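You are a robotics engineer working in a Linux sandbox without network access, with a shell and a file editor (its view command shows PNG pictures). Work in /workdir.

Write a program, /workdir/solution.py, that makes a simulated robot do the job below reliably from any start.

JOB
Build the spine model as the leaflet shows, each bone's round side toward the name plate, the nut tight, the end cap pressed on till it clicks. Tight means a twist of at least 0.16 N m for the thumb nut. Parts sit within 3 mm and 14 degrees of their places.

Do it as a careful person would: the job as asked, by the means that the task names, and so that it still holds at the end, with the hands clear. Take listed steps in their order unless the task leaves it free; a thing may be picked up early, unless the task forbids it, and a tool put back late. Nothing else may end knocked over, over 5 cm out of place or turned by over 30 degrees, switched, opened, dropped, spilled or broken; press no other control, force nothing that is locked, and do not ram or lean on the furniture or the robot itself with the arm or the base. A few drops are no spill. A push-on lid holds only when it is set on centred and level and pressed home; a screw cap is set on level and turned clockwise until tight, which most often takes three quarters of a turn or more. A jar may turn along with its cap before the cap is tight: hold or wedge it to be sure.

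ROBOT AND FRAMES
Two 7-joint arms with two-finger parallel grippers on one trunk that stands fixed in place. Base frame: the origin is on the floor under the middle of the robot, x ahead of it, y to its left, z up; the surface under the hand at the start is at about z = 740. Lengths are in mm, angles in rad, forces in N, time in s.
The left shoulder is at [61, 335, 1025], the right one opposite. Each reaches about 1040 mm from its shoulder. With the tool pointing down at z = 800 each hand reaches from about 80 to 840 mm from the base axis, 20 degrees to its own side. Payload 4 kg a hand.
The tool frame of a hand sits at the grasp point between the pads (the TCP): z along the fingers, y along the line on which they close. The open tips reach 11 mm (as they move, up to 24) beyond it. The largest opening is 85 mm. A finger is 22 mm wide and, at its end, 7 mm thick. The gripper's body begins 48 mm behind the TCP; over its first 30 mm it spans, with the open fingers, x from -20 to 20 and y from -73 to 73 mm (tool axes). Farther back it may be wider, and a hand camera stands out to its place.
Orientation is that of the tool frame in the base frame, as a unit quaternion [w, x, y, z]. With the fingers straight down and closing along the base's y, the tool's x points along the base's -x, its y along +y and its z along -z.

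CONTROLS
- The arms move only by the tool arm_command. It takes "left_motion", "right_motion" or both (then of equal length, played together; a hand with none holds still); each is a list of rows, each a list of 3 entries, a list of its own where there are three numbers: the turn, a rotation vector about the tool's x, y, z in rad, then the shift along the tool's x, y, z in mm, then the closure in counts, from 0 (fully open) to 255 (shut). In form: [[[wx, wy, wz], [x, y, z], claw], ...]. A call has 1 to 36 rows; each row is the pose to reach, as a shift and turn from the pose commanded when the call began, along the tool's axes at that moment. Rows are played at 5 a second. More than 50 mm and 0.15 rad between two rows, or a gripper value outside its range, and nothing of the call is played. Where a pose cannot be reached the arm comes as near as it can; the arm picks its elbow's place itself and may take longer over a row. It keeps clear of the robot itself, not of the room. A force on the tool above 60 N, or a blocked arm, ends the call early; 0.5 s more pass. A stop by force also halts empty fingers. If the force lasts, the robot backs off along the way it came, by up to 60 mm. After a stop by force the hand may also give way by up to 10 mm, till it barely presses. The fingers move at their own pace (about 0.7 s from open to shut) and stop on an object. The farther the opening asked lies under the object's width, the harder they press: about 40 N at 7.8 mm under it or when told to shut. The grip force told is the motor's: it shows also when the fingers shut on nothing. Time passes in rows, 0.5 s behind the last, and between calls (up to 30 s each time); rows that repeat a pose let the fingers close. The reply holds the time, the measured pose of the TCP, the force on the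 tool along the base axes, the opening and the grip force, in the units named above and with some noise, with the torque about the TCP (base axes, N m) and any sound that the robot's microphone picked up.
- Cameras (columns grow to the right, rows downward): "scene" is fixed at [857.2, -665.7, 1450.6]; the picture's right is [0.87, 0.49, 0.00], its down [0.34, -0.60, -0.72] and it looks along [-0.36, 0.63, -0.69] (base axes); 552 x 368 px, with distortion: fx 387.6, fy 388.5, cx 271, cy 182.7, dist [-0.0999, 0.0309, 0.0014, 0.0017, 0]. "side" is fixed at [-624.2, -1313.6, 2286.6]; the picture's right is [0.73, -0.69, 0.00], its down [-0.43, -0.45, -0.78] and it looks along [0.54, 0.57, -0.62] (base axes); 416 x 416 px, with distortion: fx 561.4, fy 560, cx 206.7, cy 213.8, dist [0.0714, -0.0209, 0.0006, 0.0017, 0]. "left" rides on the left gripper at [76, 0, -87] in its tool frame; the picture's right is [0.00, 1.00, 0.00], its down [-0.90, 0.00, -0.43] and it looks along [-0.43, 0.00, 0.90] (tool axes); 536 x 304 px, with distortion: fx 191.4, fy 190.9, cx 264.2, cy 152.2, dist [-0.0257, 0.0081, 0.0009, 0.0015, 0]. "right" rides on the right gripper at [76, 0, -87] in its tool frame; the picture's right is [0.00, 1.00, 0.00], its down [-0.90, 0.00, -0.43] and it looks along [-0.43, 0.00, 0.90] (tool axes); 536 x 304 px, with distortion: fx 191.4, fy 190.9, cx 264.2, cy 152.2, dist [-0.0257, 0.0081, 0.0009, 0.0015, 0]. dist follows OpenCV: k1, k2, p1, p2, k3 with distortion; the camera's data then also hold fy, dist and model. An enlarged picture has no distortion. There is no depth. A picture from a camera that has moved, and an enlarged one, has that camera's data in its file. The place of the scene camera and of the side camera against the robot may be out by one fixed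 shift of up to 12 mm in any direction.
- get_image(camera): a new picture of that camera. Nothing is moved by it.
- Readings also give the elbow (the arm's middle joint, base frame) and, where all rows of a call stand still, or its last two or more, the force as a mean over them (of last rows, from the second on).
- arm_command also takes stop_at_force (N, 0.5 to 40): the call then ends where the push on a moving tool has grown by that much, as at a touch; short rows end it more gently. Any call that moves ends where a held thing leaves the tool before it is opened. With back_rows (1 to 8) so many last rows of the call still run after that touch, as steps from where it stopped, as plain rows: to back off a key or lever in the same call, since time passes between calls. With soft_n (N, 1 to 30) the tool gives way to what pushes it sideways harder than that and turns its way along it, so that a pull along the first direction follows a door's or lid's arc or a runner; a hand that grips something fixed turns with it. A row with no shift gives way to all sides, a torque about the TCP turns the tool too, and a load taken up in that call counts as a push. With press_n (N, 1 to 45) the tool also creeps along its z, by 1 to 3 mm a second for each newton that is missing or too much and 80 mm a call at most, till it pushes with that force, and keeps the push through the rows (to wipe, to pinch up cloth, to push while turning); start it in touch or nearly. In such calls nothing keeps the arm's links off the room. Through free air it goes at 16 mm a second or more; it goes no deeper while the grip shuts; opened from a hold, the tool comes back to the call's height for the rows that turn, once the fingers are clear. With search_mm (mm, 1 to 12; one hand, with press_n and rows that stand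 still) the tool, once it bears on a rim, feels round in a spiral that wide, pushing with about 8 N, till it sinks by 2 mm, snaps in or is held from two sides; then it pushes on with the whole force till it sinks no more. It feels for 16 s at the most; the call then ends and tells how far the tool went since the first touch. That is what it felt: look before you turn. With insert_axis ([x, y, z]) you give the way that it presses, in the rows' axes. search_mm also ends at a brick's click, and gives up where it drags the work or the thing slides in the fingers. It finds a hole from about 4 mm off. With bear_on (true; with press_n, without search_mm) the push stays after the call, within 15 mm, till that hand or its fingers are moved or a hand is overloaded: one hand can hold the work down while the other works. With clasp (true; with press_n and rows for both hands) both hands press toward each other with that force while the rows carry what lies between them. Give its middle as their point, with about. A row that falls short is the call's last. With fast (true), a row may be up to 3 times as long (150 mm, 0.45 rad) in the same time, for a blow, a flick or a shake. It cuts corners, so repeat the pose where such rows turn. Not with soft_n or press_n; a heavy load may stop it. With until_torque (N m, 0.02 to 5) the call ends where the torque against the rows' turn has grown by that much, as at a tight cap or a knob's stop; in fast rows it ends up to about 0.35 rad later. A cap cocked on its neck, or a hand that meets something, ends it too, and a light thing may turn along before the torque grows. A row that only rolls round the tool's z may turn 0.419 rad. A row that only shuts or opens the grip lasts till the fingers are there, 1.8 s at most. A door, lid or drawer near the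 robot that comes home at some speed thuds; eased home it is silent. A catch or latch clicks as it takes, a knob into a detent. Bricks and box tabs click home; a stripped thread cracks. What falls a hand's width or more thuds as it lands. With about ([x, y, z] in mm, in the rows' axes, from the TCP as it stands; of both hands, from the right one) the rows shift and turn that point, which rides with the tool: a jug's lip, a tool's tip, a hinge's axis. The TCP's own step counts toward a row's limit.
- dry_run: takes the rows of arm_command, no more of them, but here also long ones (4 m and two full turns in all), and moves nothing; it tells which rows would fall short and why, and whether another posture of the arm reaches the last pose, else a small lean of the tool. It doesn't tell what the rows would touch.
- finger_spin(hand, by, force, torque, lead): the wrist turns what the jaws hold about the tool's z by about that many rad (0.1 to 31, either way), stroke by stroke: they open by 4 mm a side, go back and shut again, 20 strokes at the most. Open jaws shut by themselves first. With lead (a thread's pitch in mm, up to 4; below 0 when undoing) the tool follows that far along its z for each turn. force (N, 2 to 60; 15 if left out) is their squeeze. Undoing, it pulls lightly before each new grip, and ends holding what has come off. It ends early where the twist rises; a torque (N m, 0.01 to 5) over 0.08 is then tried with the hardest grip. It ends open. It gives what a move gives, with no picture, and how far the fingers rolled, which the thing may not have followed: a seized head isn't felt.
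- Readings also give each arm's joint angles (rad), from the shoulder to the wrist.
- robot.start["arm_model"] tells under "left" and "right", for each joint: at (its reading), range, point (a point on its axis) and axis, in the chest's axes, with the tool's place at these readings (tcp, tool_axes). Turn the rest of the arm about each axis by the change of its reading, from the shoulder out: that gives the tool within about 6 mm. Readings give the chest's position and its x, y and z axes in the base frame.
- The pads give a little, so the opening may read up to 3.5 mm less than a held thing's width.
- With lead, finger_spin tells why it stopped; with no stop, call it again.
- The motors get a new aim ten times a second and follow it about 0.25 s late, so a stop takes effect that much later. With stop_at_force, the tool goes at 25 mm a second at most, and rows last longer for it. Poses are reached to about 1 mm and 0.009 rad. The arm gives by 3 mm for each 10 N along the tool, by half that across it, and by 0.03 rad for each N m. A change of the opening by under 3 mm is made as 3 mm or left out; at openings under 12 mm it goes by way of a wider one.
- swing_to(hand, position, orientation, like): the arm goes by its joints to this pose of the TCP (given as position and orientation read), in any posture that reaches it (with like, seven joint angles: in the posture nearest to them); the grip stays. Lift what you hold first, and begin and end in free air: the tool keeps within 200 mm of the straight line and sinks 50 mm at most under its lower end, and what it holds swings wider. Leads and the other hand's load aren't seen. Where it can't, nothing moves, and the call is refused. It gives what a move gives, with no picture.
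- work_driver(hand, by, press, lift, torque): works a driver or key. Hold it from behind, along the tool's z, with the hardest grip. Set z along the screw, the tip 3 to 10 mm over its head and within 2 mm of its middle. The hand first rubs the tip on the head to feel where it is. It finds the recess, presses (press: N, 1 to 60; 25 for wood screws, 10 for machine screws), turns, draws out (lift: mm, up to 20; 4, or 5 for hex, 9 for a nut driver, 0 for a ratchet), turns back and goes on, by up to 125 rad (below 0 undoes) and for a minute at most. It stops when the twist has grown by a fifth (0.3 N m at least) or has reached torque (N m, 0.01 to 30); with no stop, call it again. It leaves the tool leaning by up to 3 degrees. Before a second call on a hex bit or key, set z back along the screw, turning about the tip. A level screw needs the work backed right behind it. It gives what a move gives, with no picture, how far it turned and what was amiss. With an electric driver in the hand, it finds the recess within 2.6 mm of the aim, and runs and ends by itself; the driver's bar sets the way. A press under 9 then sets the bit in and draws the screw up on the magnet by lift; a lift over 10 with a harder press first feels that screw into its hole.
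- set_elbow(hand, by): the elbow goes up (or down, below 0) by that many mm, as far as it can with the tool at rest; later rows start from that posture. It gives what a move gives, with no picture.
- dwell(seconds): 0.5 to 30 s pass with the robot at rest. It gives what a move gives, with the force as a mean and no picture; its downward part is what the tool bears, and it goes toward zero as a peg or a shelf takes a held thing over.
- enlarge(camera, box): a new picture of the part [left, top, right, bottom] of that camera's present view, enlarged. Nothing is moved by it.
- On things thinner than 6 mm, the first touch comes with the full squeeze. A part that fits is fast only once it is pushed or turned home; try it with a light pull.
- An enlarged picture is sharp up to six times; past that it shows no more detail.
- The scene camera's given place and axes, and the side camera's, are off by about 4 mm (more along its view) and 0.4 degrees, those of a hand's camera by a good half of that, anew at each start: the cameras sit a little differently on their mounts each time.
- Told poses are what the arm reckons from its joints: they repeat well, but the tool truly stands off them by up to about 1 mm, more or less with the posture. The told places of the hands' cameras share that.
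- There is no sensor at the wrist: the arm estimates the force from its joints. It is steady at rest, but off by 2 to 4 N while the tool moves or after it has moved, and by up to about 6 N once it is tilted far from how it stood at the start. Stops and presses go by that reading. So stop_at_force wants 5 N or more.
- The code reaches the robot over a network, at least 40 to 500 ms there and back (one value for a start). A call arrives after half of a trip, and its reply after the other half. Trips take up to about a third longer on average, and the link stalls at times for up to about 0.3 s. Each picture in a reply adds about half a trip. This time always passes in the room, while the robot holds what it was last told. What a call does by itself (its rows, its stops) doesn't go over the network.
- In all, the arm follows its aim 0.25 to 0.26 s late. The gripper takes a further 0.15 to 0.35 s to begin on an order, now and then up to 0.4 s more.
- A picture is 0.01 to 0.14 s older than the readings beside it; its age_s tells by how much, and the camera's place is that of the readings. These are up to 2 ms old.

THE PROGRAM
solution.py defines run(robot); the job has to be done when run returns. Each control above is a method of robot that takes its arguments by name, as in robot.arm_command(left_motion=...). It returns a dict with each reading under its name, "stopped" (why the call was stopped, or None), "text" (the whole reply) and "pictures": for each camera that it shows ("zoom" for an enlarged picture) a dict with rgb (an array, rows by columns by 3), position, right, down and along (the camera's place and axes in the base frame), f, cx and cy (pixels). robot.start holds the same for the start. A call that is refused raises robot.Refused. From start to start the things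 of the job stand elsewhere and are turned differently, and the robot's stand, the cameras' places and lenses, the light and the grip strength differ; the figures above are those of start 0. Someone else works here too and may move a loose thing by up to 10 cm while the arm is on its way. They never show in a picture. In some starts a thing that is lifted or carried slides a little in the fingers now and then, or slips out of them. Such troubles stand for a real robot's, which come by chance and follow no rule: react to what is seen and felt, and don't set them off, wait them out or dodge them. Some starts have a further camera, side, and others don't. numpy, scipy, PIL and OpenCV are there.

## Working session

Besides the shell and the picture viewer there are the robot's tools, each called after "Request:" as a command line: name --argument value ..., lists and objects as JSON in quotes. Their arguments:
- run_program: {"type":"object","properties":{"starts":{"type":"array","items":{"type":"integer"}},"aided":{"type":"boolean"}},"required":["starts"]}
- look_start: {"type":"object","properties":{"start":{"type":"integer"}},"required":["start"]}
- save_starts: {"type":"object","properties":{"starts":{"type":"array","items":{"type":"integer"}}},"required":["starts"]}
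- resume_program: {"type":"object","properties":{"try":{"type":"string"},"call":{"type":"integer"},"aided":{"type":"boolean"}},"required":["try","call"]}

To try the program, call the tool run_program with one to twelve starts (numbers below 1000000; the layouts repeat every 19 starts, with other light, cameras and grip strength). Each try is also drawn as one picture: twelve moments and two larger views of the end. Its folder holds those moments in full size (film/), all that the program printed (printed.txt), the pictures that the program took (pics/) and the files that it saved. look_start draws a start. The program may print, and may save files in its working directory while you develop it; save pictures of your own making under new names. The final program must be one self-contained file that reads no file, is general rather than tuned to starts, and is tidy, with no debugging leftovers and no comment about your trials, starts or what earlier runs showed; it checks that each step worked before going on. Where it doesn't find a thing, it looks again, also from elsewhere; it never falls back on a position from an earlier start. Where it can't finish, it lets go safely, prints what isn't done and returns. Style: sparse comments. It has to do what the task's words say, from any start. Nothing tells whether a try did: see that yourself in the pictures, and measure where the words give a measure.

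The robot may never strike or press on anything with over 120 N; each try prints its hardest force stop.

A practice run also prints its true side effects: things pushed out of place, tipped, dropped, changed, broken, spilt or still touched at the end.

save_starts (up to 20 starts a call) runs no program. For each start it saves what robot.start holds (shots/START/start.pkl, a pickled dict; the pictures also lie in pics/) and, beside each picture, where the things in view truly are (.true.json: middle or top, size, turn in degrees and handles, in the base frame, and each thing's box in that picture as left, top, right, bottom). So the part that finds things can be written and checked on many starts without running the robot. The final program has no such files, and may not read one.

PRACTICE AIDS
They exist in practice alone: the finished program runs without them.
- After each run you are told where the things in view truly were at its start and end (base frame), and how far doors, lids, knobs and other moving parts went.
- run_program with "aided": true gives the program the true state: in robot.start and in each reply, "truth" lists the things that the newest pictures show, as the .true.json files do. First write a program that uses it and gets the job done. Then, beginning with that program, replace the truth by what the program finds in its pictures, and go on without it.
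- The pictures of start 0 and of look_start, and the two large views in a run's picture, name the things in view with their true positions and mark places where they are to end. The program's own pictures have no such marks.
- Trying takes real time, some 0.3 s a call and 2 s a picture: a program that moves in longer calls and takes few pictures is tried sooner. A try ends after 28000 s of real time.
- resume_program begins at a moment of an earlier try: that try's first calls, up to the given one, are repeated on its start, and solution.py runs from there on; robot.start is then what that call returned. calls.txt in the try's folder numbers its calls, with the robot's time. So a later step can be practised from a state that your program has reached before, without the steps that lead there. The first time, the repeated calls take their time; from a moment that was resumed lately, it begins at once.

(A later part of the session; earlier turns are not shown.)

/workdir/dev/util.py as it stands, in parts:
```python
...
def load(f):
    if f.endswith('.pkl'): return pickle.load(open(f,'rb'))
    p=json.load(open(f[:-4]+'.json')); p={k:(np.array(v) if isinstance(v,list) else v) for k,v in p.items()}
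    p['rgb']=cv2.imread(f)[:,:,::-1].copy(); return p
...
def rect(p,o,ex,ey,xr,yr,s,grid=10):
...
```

View /tmp/a.png

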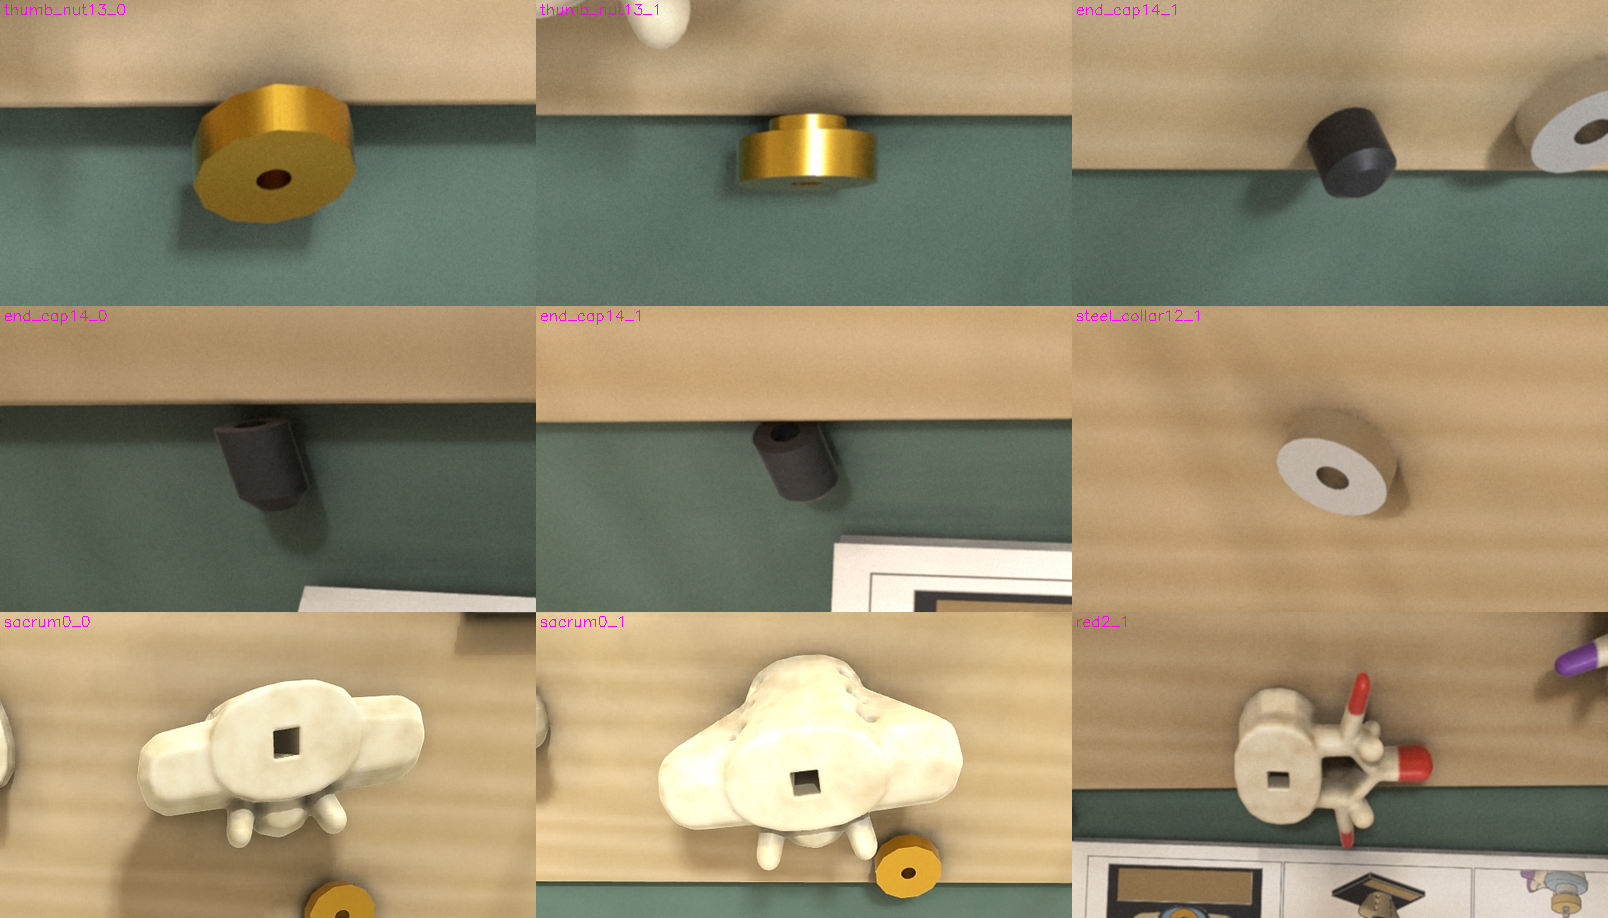

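View /tmp/b.png

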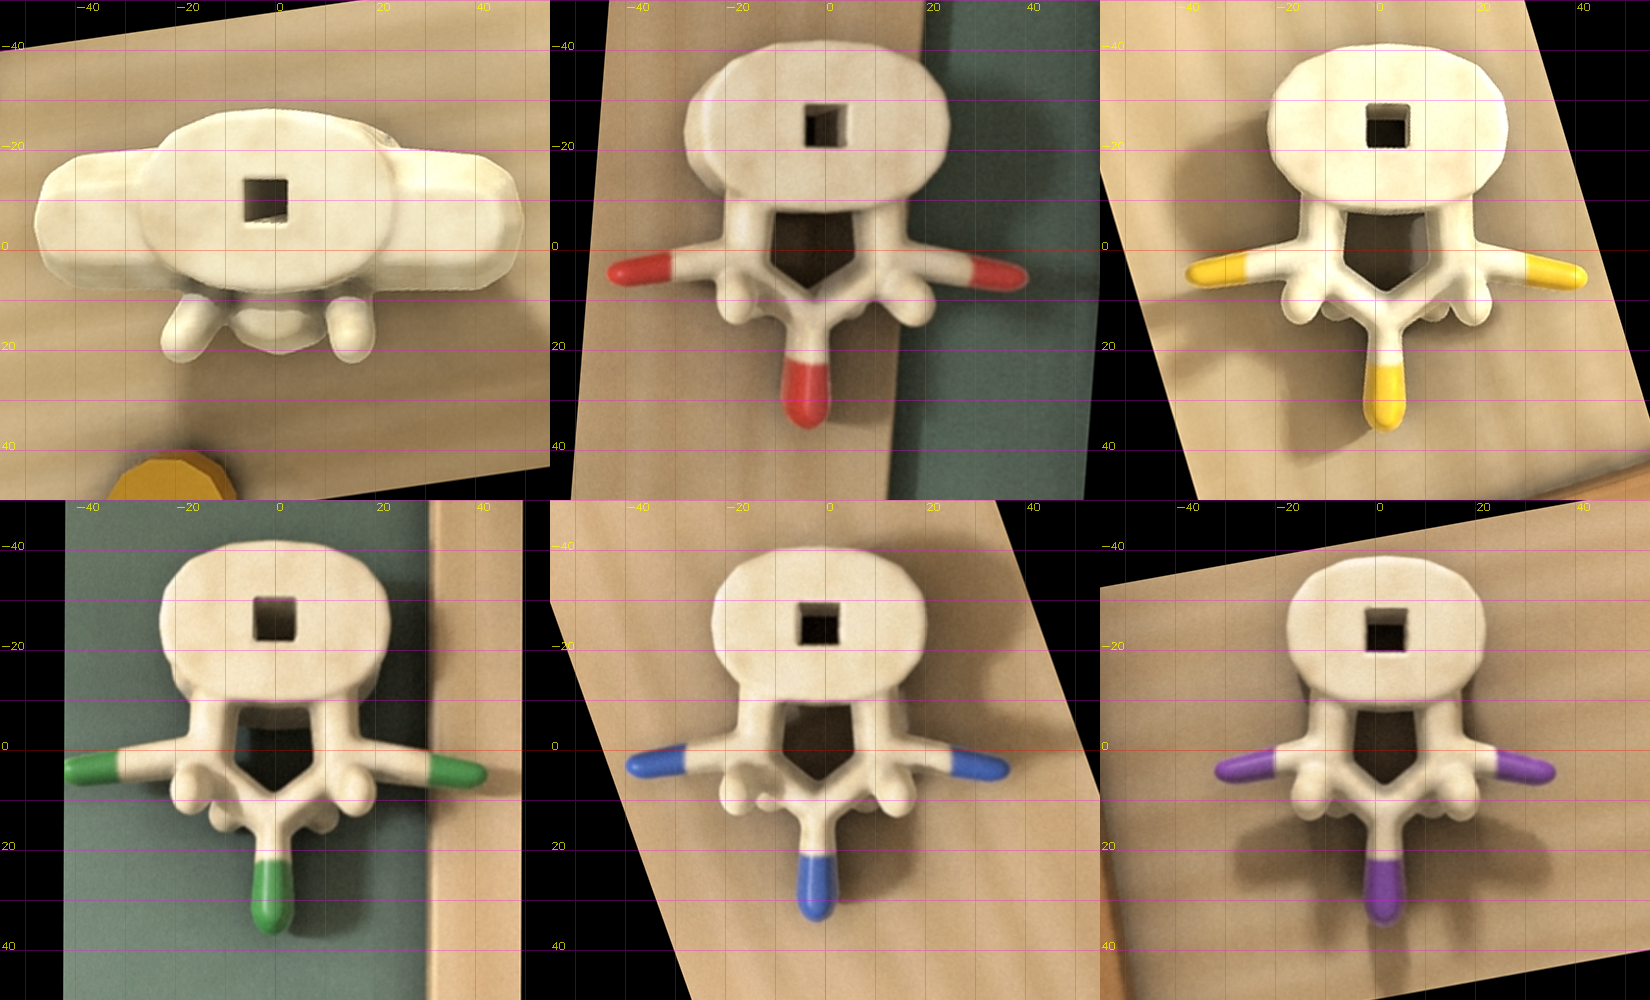

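```bash
cd /workdir; cat > dev/fit0.py <<'EOF'
import numpy as np, cv2
from scipy.spatial.transform import Rotation as Rot
def rv(v): return Rot.from_rotvec(v).as_matrix()
def rz(a): return rv([0,0,a])
def unit(v): return v/np.maximum(np.linalg.norm(v,axis=-1,keepdims=True),1e-9)
class Shot:
    def __init__(s,p):
        s.pos=np.array(p['position'],float); s.axes=Rot.from_matrix(np.array([p['right'],p['down'],p['along']])).as_matrix()
        s.f=p['f']; s.c=np.array([p['cx'],p['cy']]); s.rgb=p['rgb']
        l=np.log(cv2.GaussianBlur(p['rgb'].astype(np.float32),(0,0),0.8)+25)
        s.feat=np.dstack([l.mean(2),1.5*(l[...,0]-l[...,1]),1.5*(l[...,1]-l[...,2])])
    def pixel(s,X):
        c=(X-s.pos)@s.axes.T; return s.c+s.f*c[...,:2]/c[...,2:]
    def at(s,X):
        uv=s.pixel(X).astype(np.float32); return cv2.remap(s.feat,uv[...,0],uv[...,1],cv2.INTER_LINEAR,borderMode=cv2.BORDER_REPLICATE)
def loop(V,step=1.,skip=0.):
    P=[];T=[]
    for a,b in zip(V,np.roll(V,-1,0)):
        L=np.linalg.norm(b-a); n=max(1,int(round((L-2*skip)/step)))
        k=(skip+(np.arange(n)+.5)/n*(L-2*skip))/L; P.append(a+k[:,None]*(b-a)); T.append(np.tile((b-a)/L,(n,1)))
    return np.vstack(P),np.vstack(T)
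def square(h,z): return np.array([[h,h,z],[-h,h,z],[-h,-h,z],[h,-h,z]],float)
def refine(shots,P,T,sign,p,R,stiff,reaches):
    for reach in reaches:
        X=P@R.T+p; rows=[];D=[];W=[]
        for s in shots:
            n=unit(np.cross(X-s.pos,T@R.T)); n=-n
            k=np.linspace(-reach,reach,31)
            g=np.gradient(s.at(X[:,None]+k[None,:,None]*n[:,None]),k,axis=1)
            e=np.where(sign[:,None]==0,np.linalg.norm(g,axis=2),g[...,0]*sign[:,None]); 
            i=np.argmax((e*np.exp(-.5*(k/reach)**2))[:,1:-1],1)+1; j=np.arange(len(i))
            a,b,c=e[j,i-1],e[j,i],e[j,i+1]
            d=k[i]+np.clip(.5*(a-c)/np.minimum(a-2*b+c,-1e-6),-1,1)*(k[1]-k[0])
            rows.append(np.hstack([n,np.cross(X-p,n)])); D.append(d); W.append(np.clip(b/.15,0,1))
        J=np.vstack(rows);D=np.hstack(D);W=np.hstack(W); x=np.zeros(6)
        for _ in range(6):
            w=W/(1+((D-J@x)/(.25*reach))**2)
            x=np.linalg.solve(J.T@(J*w[:,None])+np.diag(stiff),J.T@(w*D))
        p=p+x[:3]; R=rv(x[3:])@R
    return p,R,D-J@x,W
EOF
cat > /tmp/m.py <<'EOF'
from util import *
from fit0 import *
np.set_printoptions(precision=2,suppress=True,linewidth=200)
ims=[]
for run in ('007_start8','007_start9'):
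  T=pickle.load(open(f'runs/{run}/truth.pk','rb'))
  for i,t in enumerate(T):
    n=t['name'].split('-')[0].replace(' ','_')
    if t['size'][0]<40 or 'stand' in n: continue
    try: S=[Shot(load(f'runs/{run}/{n}{i}_{k}.pkl')) for k in (0,1)]
    except: continue
    R=rz(np.radians(t['yaw'])); c=np.array(t['centre']); c[2]=t['foot_top_z'][0]
    p=c+R@({'sacrum':[0,-10,58],'spinal_disc':[0,0,9]}.get(n,[0,-25,26]))
    P,Tn=loop(square(4.35,0),.7,.7)
    p,R2,D,W=refine(S,P,Tn,np.ones(len(P)),p,R,[.01,.01,.01,1e6,1e6,1],[4,4,3,2,1.5,1,.7,.7])
    print(run,n,c[1],R.T@(p-c),np.degrees(Rot.from_matrix(R2@R.T).as_rotvec()[2]).round(1),'size',(2*(4.35+np.median(D))).round(2),D.std().round(2))
    if 'disc' in n and len(ims)<2 : ims.append(rect(load(f'runs/{run}/{n}{i}_0.pkl'),p,R2[:,0],R2[:,1],(-27,27),(-21,21),14,5))
cv2.imwrite('/tmp/a.png',np.hstack(ims))
EOF
dev/py /tmp/m.py
```

```text
007_start8 sacrum -137.0 [ 3.61 -8.43 45.55] -2.6 size 8.76 0.36
007_start8 spinal_disc -101.0 [ 0.69  0.   10.29] 0.4 size 8.83 0.31
007_start8 red 162.0 [ -2.78 -21.95  23.39] 0.6 size 8.77 0.31
007_start8 spinal_disc -206.0 [-1.37 -0.94 10.9 ] 0.1 size 8.76 0.37
007_start8 yellow -299.0 [  2.09 -24.07  26.48] 1.2 size 8.7 0.37
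007_start8 green 197.0 [  0.24 -31.87  15.52] -0.4 size 8.63 0.34
007_start8 blue 264.0 [ -1.97 -29.5   19.96] -1.7 size 8.74 0.47
007_start8 purple 293.0 [ -1.66 -29.61  49.58] 2.8 size 8.48 0.49
007_start9 sacrum -187.0 [-1.87 -9.25 65.  ] -0.0 size 8.64 0.36
007_start9 spinal_disc -97.0 [1.41 2.85 6.73] -0.4 size 8.73 0.34
007_start9 red 151.0 [  3.36 -27.03  22.55] 8.6 size 8.94 0.39
007_start9 spinal_disc -256.0 [2.82 0.36 7.72] -0.3 size 8.76 0.27
007_start9 yellow -328.0 [  0.23 -23.34  28.72] -12.6 size 9.0 0.39
007_start9 green 57.0 [  2.1  -30.41  29.97] 16.9 size 8.71 0.35
007_start9 blue 218.0 [  2.46 -28.77  22.26] -27.4 size 8.86 0.39
007_start9 purple 261.0 [ -6.05 -23.78  19.37] 4.2 size 8.8 0.37
```

View /tmp/a.png

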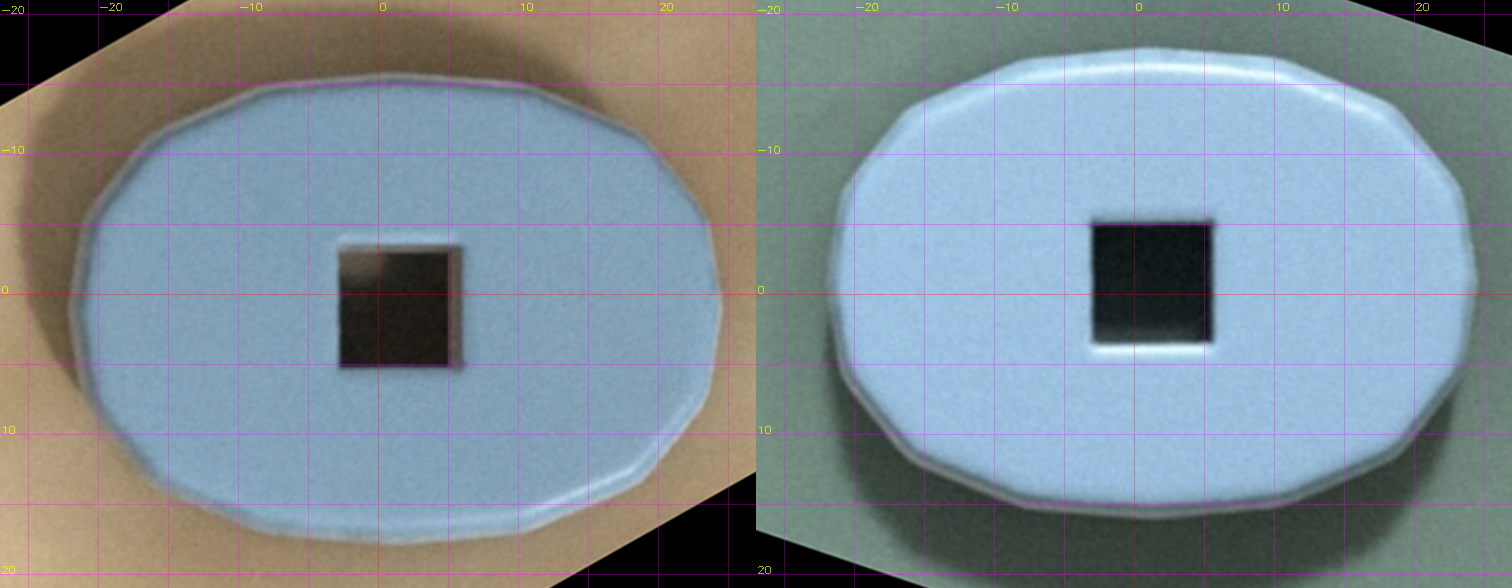

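```bash
cd /workdir; cat > /tmp/m.py <<'EOF'
from util import *
from fit0 import *
p=load('runs/004_start0/own0.pkl')
R=Rot.from_quat([-0.707,0.707,-0.001,0]).as_matrix(); o=np.array([400.7,129.8,950.4])
print((p['position']-o)@R,np.array([p['right'],p['down'],p['along']])@R)
ims=[]
for s in (-1,1):
    ims.append(rect(p,o+R[:,1]*s*42.55,R[:,0],R[:,2],(-25,25),(-40,25),8,5))
    ims.append(rect(p,o+R[:,0]*11+R[:,1]*s*42.55,R[:,1],R[:,2],(-20,20),(-40,25),8,5))
cv2.imwrite('/tmp/a.png',np.hstack(ims))
ims=[]
for s in range(19):
    d=pickle.load(open(f'shots/{s}/start.pkl','rb'))
    for h in ('left','right'):
        if len(ims)<24: ims.append(cv2.resize(d['pictures'][h]['rgb'][165:275,130:400,::-1],None,fx=1.5,fy=1.5))
cv2.imwrite('/tmp/b.png',np.vstack([np.hstack(ims[i:i+4]) for i in range(0,24,4)]))
EOF
dev/py /tmp/m.py
```

```text
[ 75.72283867   0.57716133 -86.79388566] [[ 4.95907868e-04  1.00000409e+00  2.18627427e-03]
 [-9.02592023e-01  1.39202300e-03 -4.30479480e-01]
 [-4.30477083e-01 -1.72291700e-03  9.02595365e-01]]
```

View /tmp/a.png

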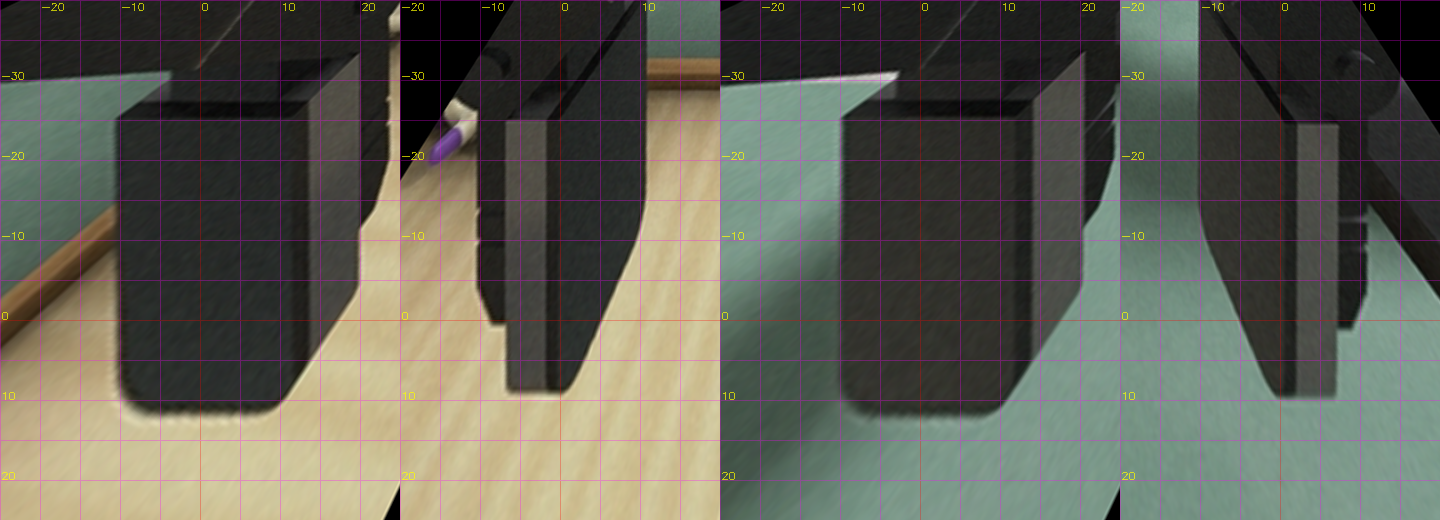

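View /tmp/b.png

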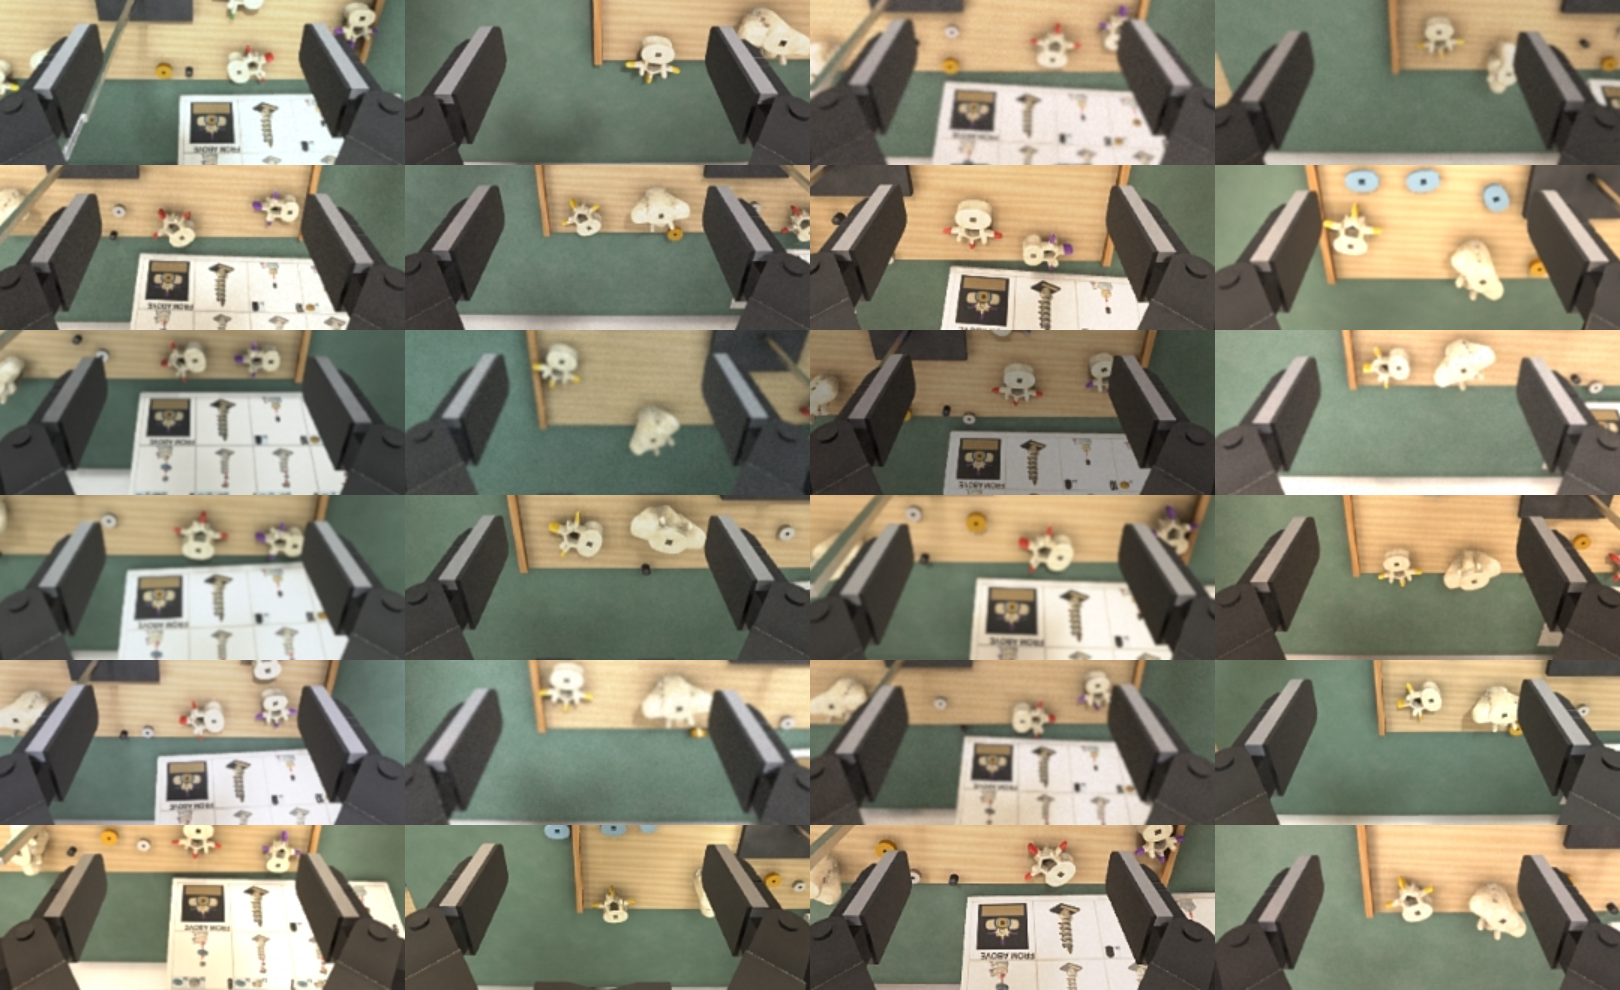

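```bash
cd /workdir; stat -c '%y %n' runs/007_start*/{solution.py,film.png} runs/006*/film.png runs/007_start8/red2_0.png runs/007_start8/thumb_nut13_1.png solution.py; dev/py -c "
import pickle,numpy as np
from scipy.spatial.transform import Rotation as Rot
np.set_printoptions(precision=4,suppress=True,linewidth=200)
for s in range(0,19,2):
    d=pickle.load(open(f'shots/{s}/start.pkl','rb'))
    for h in ('left',):
        q=d[h+'_orientation']; R=Rot.from_quat(q[1:]+q[:1]).as_matrix(); p=d['pictures'][h]
        print(s,(p['position']-d[h+'_position'])@R,p['along']@R,p['f'],p['cx'],p['cy'],p['dist'],d['arm_model'][h]['point'][1],d[h+'_joint angles'])
"
```

```text
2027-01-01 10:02:51.258684523 +0000 runs/007_start8/solution.py
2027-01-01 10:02:51.647087027 +0000 runs/007_start9/solution.py
1970-01-01 00:00:00.000000000 +0000 runs/007_start8/film.png
1970-01-01 00:00:00.000000000 +0000 runs/007_start9/film.png
1970-01-01 00:00:00.000000000 +0000 runs/006_start0/film.png
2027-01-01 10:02:57.838684801 +0000 runs/007_start8/red2_0.png
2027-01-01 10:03:46.250686843 +0000 runs/007_start8/thumb_nut13_1.png
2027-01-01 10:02:40.545317916 +0000 solution.py
0 [ 76.    0.4 -86.7] [-0.4312  0.0011  0.9022] 191.4 264.2 152.2 [-0.0257  0.0081  0.0009  0.0015  0.    ] [61.3, 335.2, 0.0] [0.243, 0.37, -0.417, 1.405, 0.15, 1.398, 2.482]
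2 [ 76.0014  -0.648  -86.4   ] [-0.4302 -0.0006  0.9028] 191.4 264.2 152.2 [-0.0257  0.0081  0.0009  0.0015  0.    ] [61.6, 335.1, 0.0] [0.307, 0.375, -0.358, 1.325, 0.129, 1.466, 2.485]
4 [ 76.2722   0.4047 -86.5476] [-0.4306 -0.0013  0.9025] 191.4 264.2 152.2 [-0.0257  0.0081  0.0009  0.0015  0.    ] [62.1, 335.0, 0.0] [0.396, 0.628, -0.286, 0.85, 0.168, 1.681, 2.527]
6 [ 76.002   0.948 -86.5  ] [-0.43    0.0007  0.9028] 191.4 264.2 152.2 [-0.0257  0.0081  0.0009  0.0015  0.    ] [59.4, 335.3, 0.0] [-0.106, 0.456, -0.632, 1.365, 0.267, 1.407, 2.625]
8 [ 75.2998   0.1506 -86.8   ] [-0.4301  0.      0.9028] 191.4 264.2 152.2 [-0.0257  0.0081  0.0009  0.0015  0.    ] [60.4, 335.4, 0.0] [0.07, 0.265, -0.475, 1.468, 0.122, 1.436, 2.594]
10 [ 75.7281  -0.4484 -86.5516] [-0.4302 -0.0005  0.9028] 191.4 264.2 152.2 [-0.0257  0.0081  0.0009  0.0015  0.    ] [62.2, 334.9, 0.0] [0.412, 0.682, -0.374, 0.757, 0.236, 1.73, 2.471]
12 [ 75.2  -0.5 -86.7] [-0.4309  0.0009  0.9024] 191.4 264.2 152.2 [-0.0257  0.0081  0.0009  0.0015  0.    ] [59.4, 335.3, 0.0] [-0.113, 0.476, -0.651, 1.395, 0.288, 1.367, 2.599]
14 [ 75.4008  -0.3492 -86.7   ] [-0.4301 -0.0006  0.9028] 191.4 264.2 152.2 [-0.0257  0.0081  0.0009  0.0015  0.    ] [62.7, 334.7, 0.0] [0.525, 0.702, -0.169, 0.785, 0.108, 1.66, 2.496]
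16 [ 75.8  -0.8 -86.7] [-0.4297  0.0003  0.903 ] 191.4 264.2 152.2 [-0.0257  0.0081  0.0009  0.0015  0.    ] [60.4, 335.4, 0.0] [0.068, 0.271, -0.482, 1.473, 0.126, 1.429, 2.588]
18 [ 75.1   0.1 -86.7] [-0.4299  0.0001  0.9029] 191.4 264.2 152.2 [-0.0257  0.0081  0.0009  0.0015  0.    ] [61.9, 335.0, 0.0] [0.354, 0.412, -0.351, 1.302, 0.14, 1.45, 2.447]
```

```bash
cd /workdir; cat > /tmp/m.py <<'EOF'
from util import *
ims=[]
for s,c in ((2,'scene'),(13,'left'),(0,'side')):
    d=pickle.load(open(f'shots/{s}/start.pkl','rb'))
    ims.append(rect(d['pictures'][c],[0,0,740],[1,0,0],[0,-1,0],(-100,1150),(-900,800),.45,100))
cv2.imwrite('/tmp/a.png',np.hstack(ims))
a=rect(load('runs/003_start0/rodtop2.pkl'),[560,17,761],[0,1,0],[1,0,0],(-90,90),(-80,80),4,10)
b=rect(load('runs/003_start0/rod1.pkl'),[550,17,1000],[0,1,0],[0,0,-1],(-20,20),(-50,30),8,10)
c=rect(load('runs/003_start0/purple.pkl'),[610,17,749],[0,1,0],[1,0,0],(290,400),(-60,100),4,10)
cv2.imwrite('/tmp/b.png',np.hstack([a,b,c]))
EOF
dev/py /tmp/m.py
```

```text
(no output)
```

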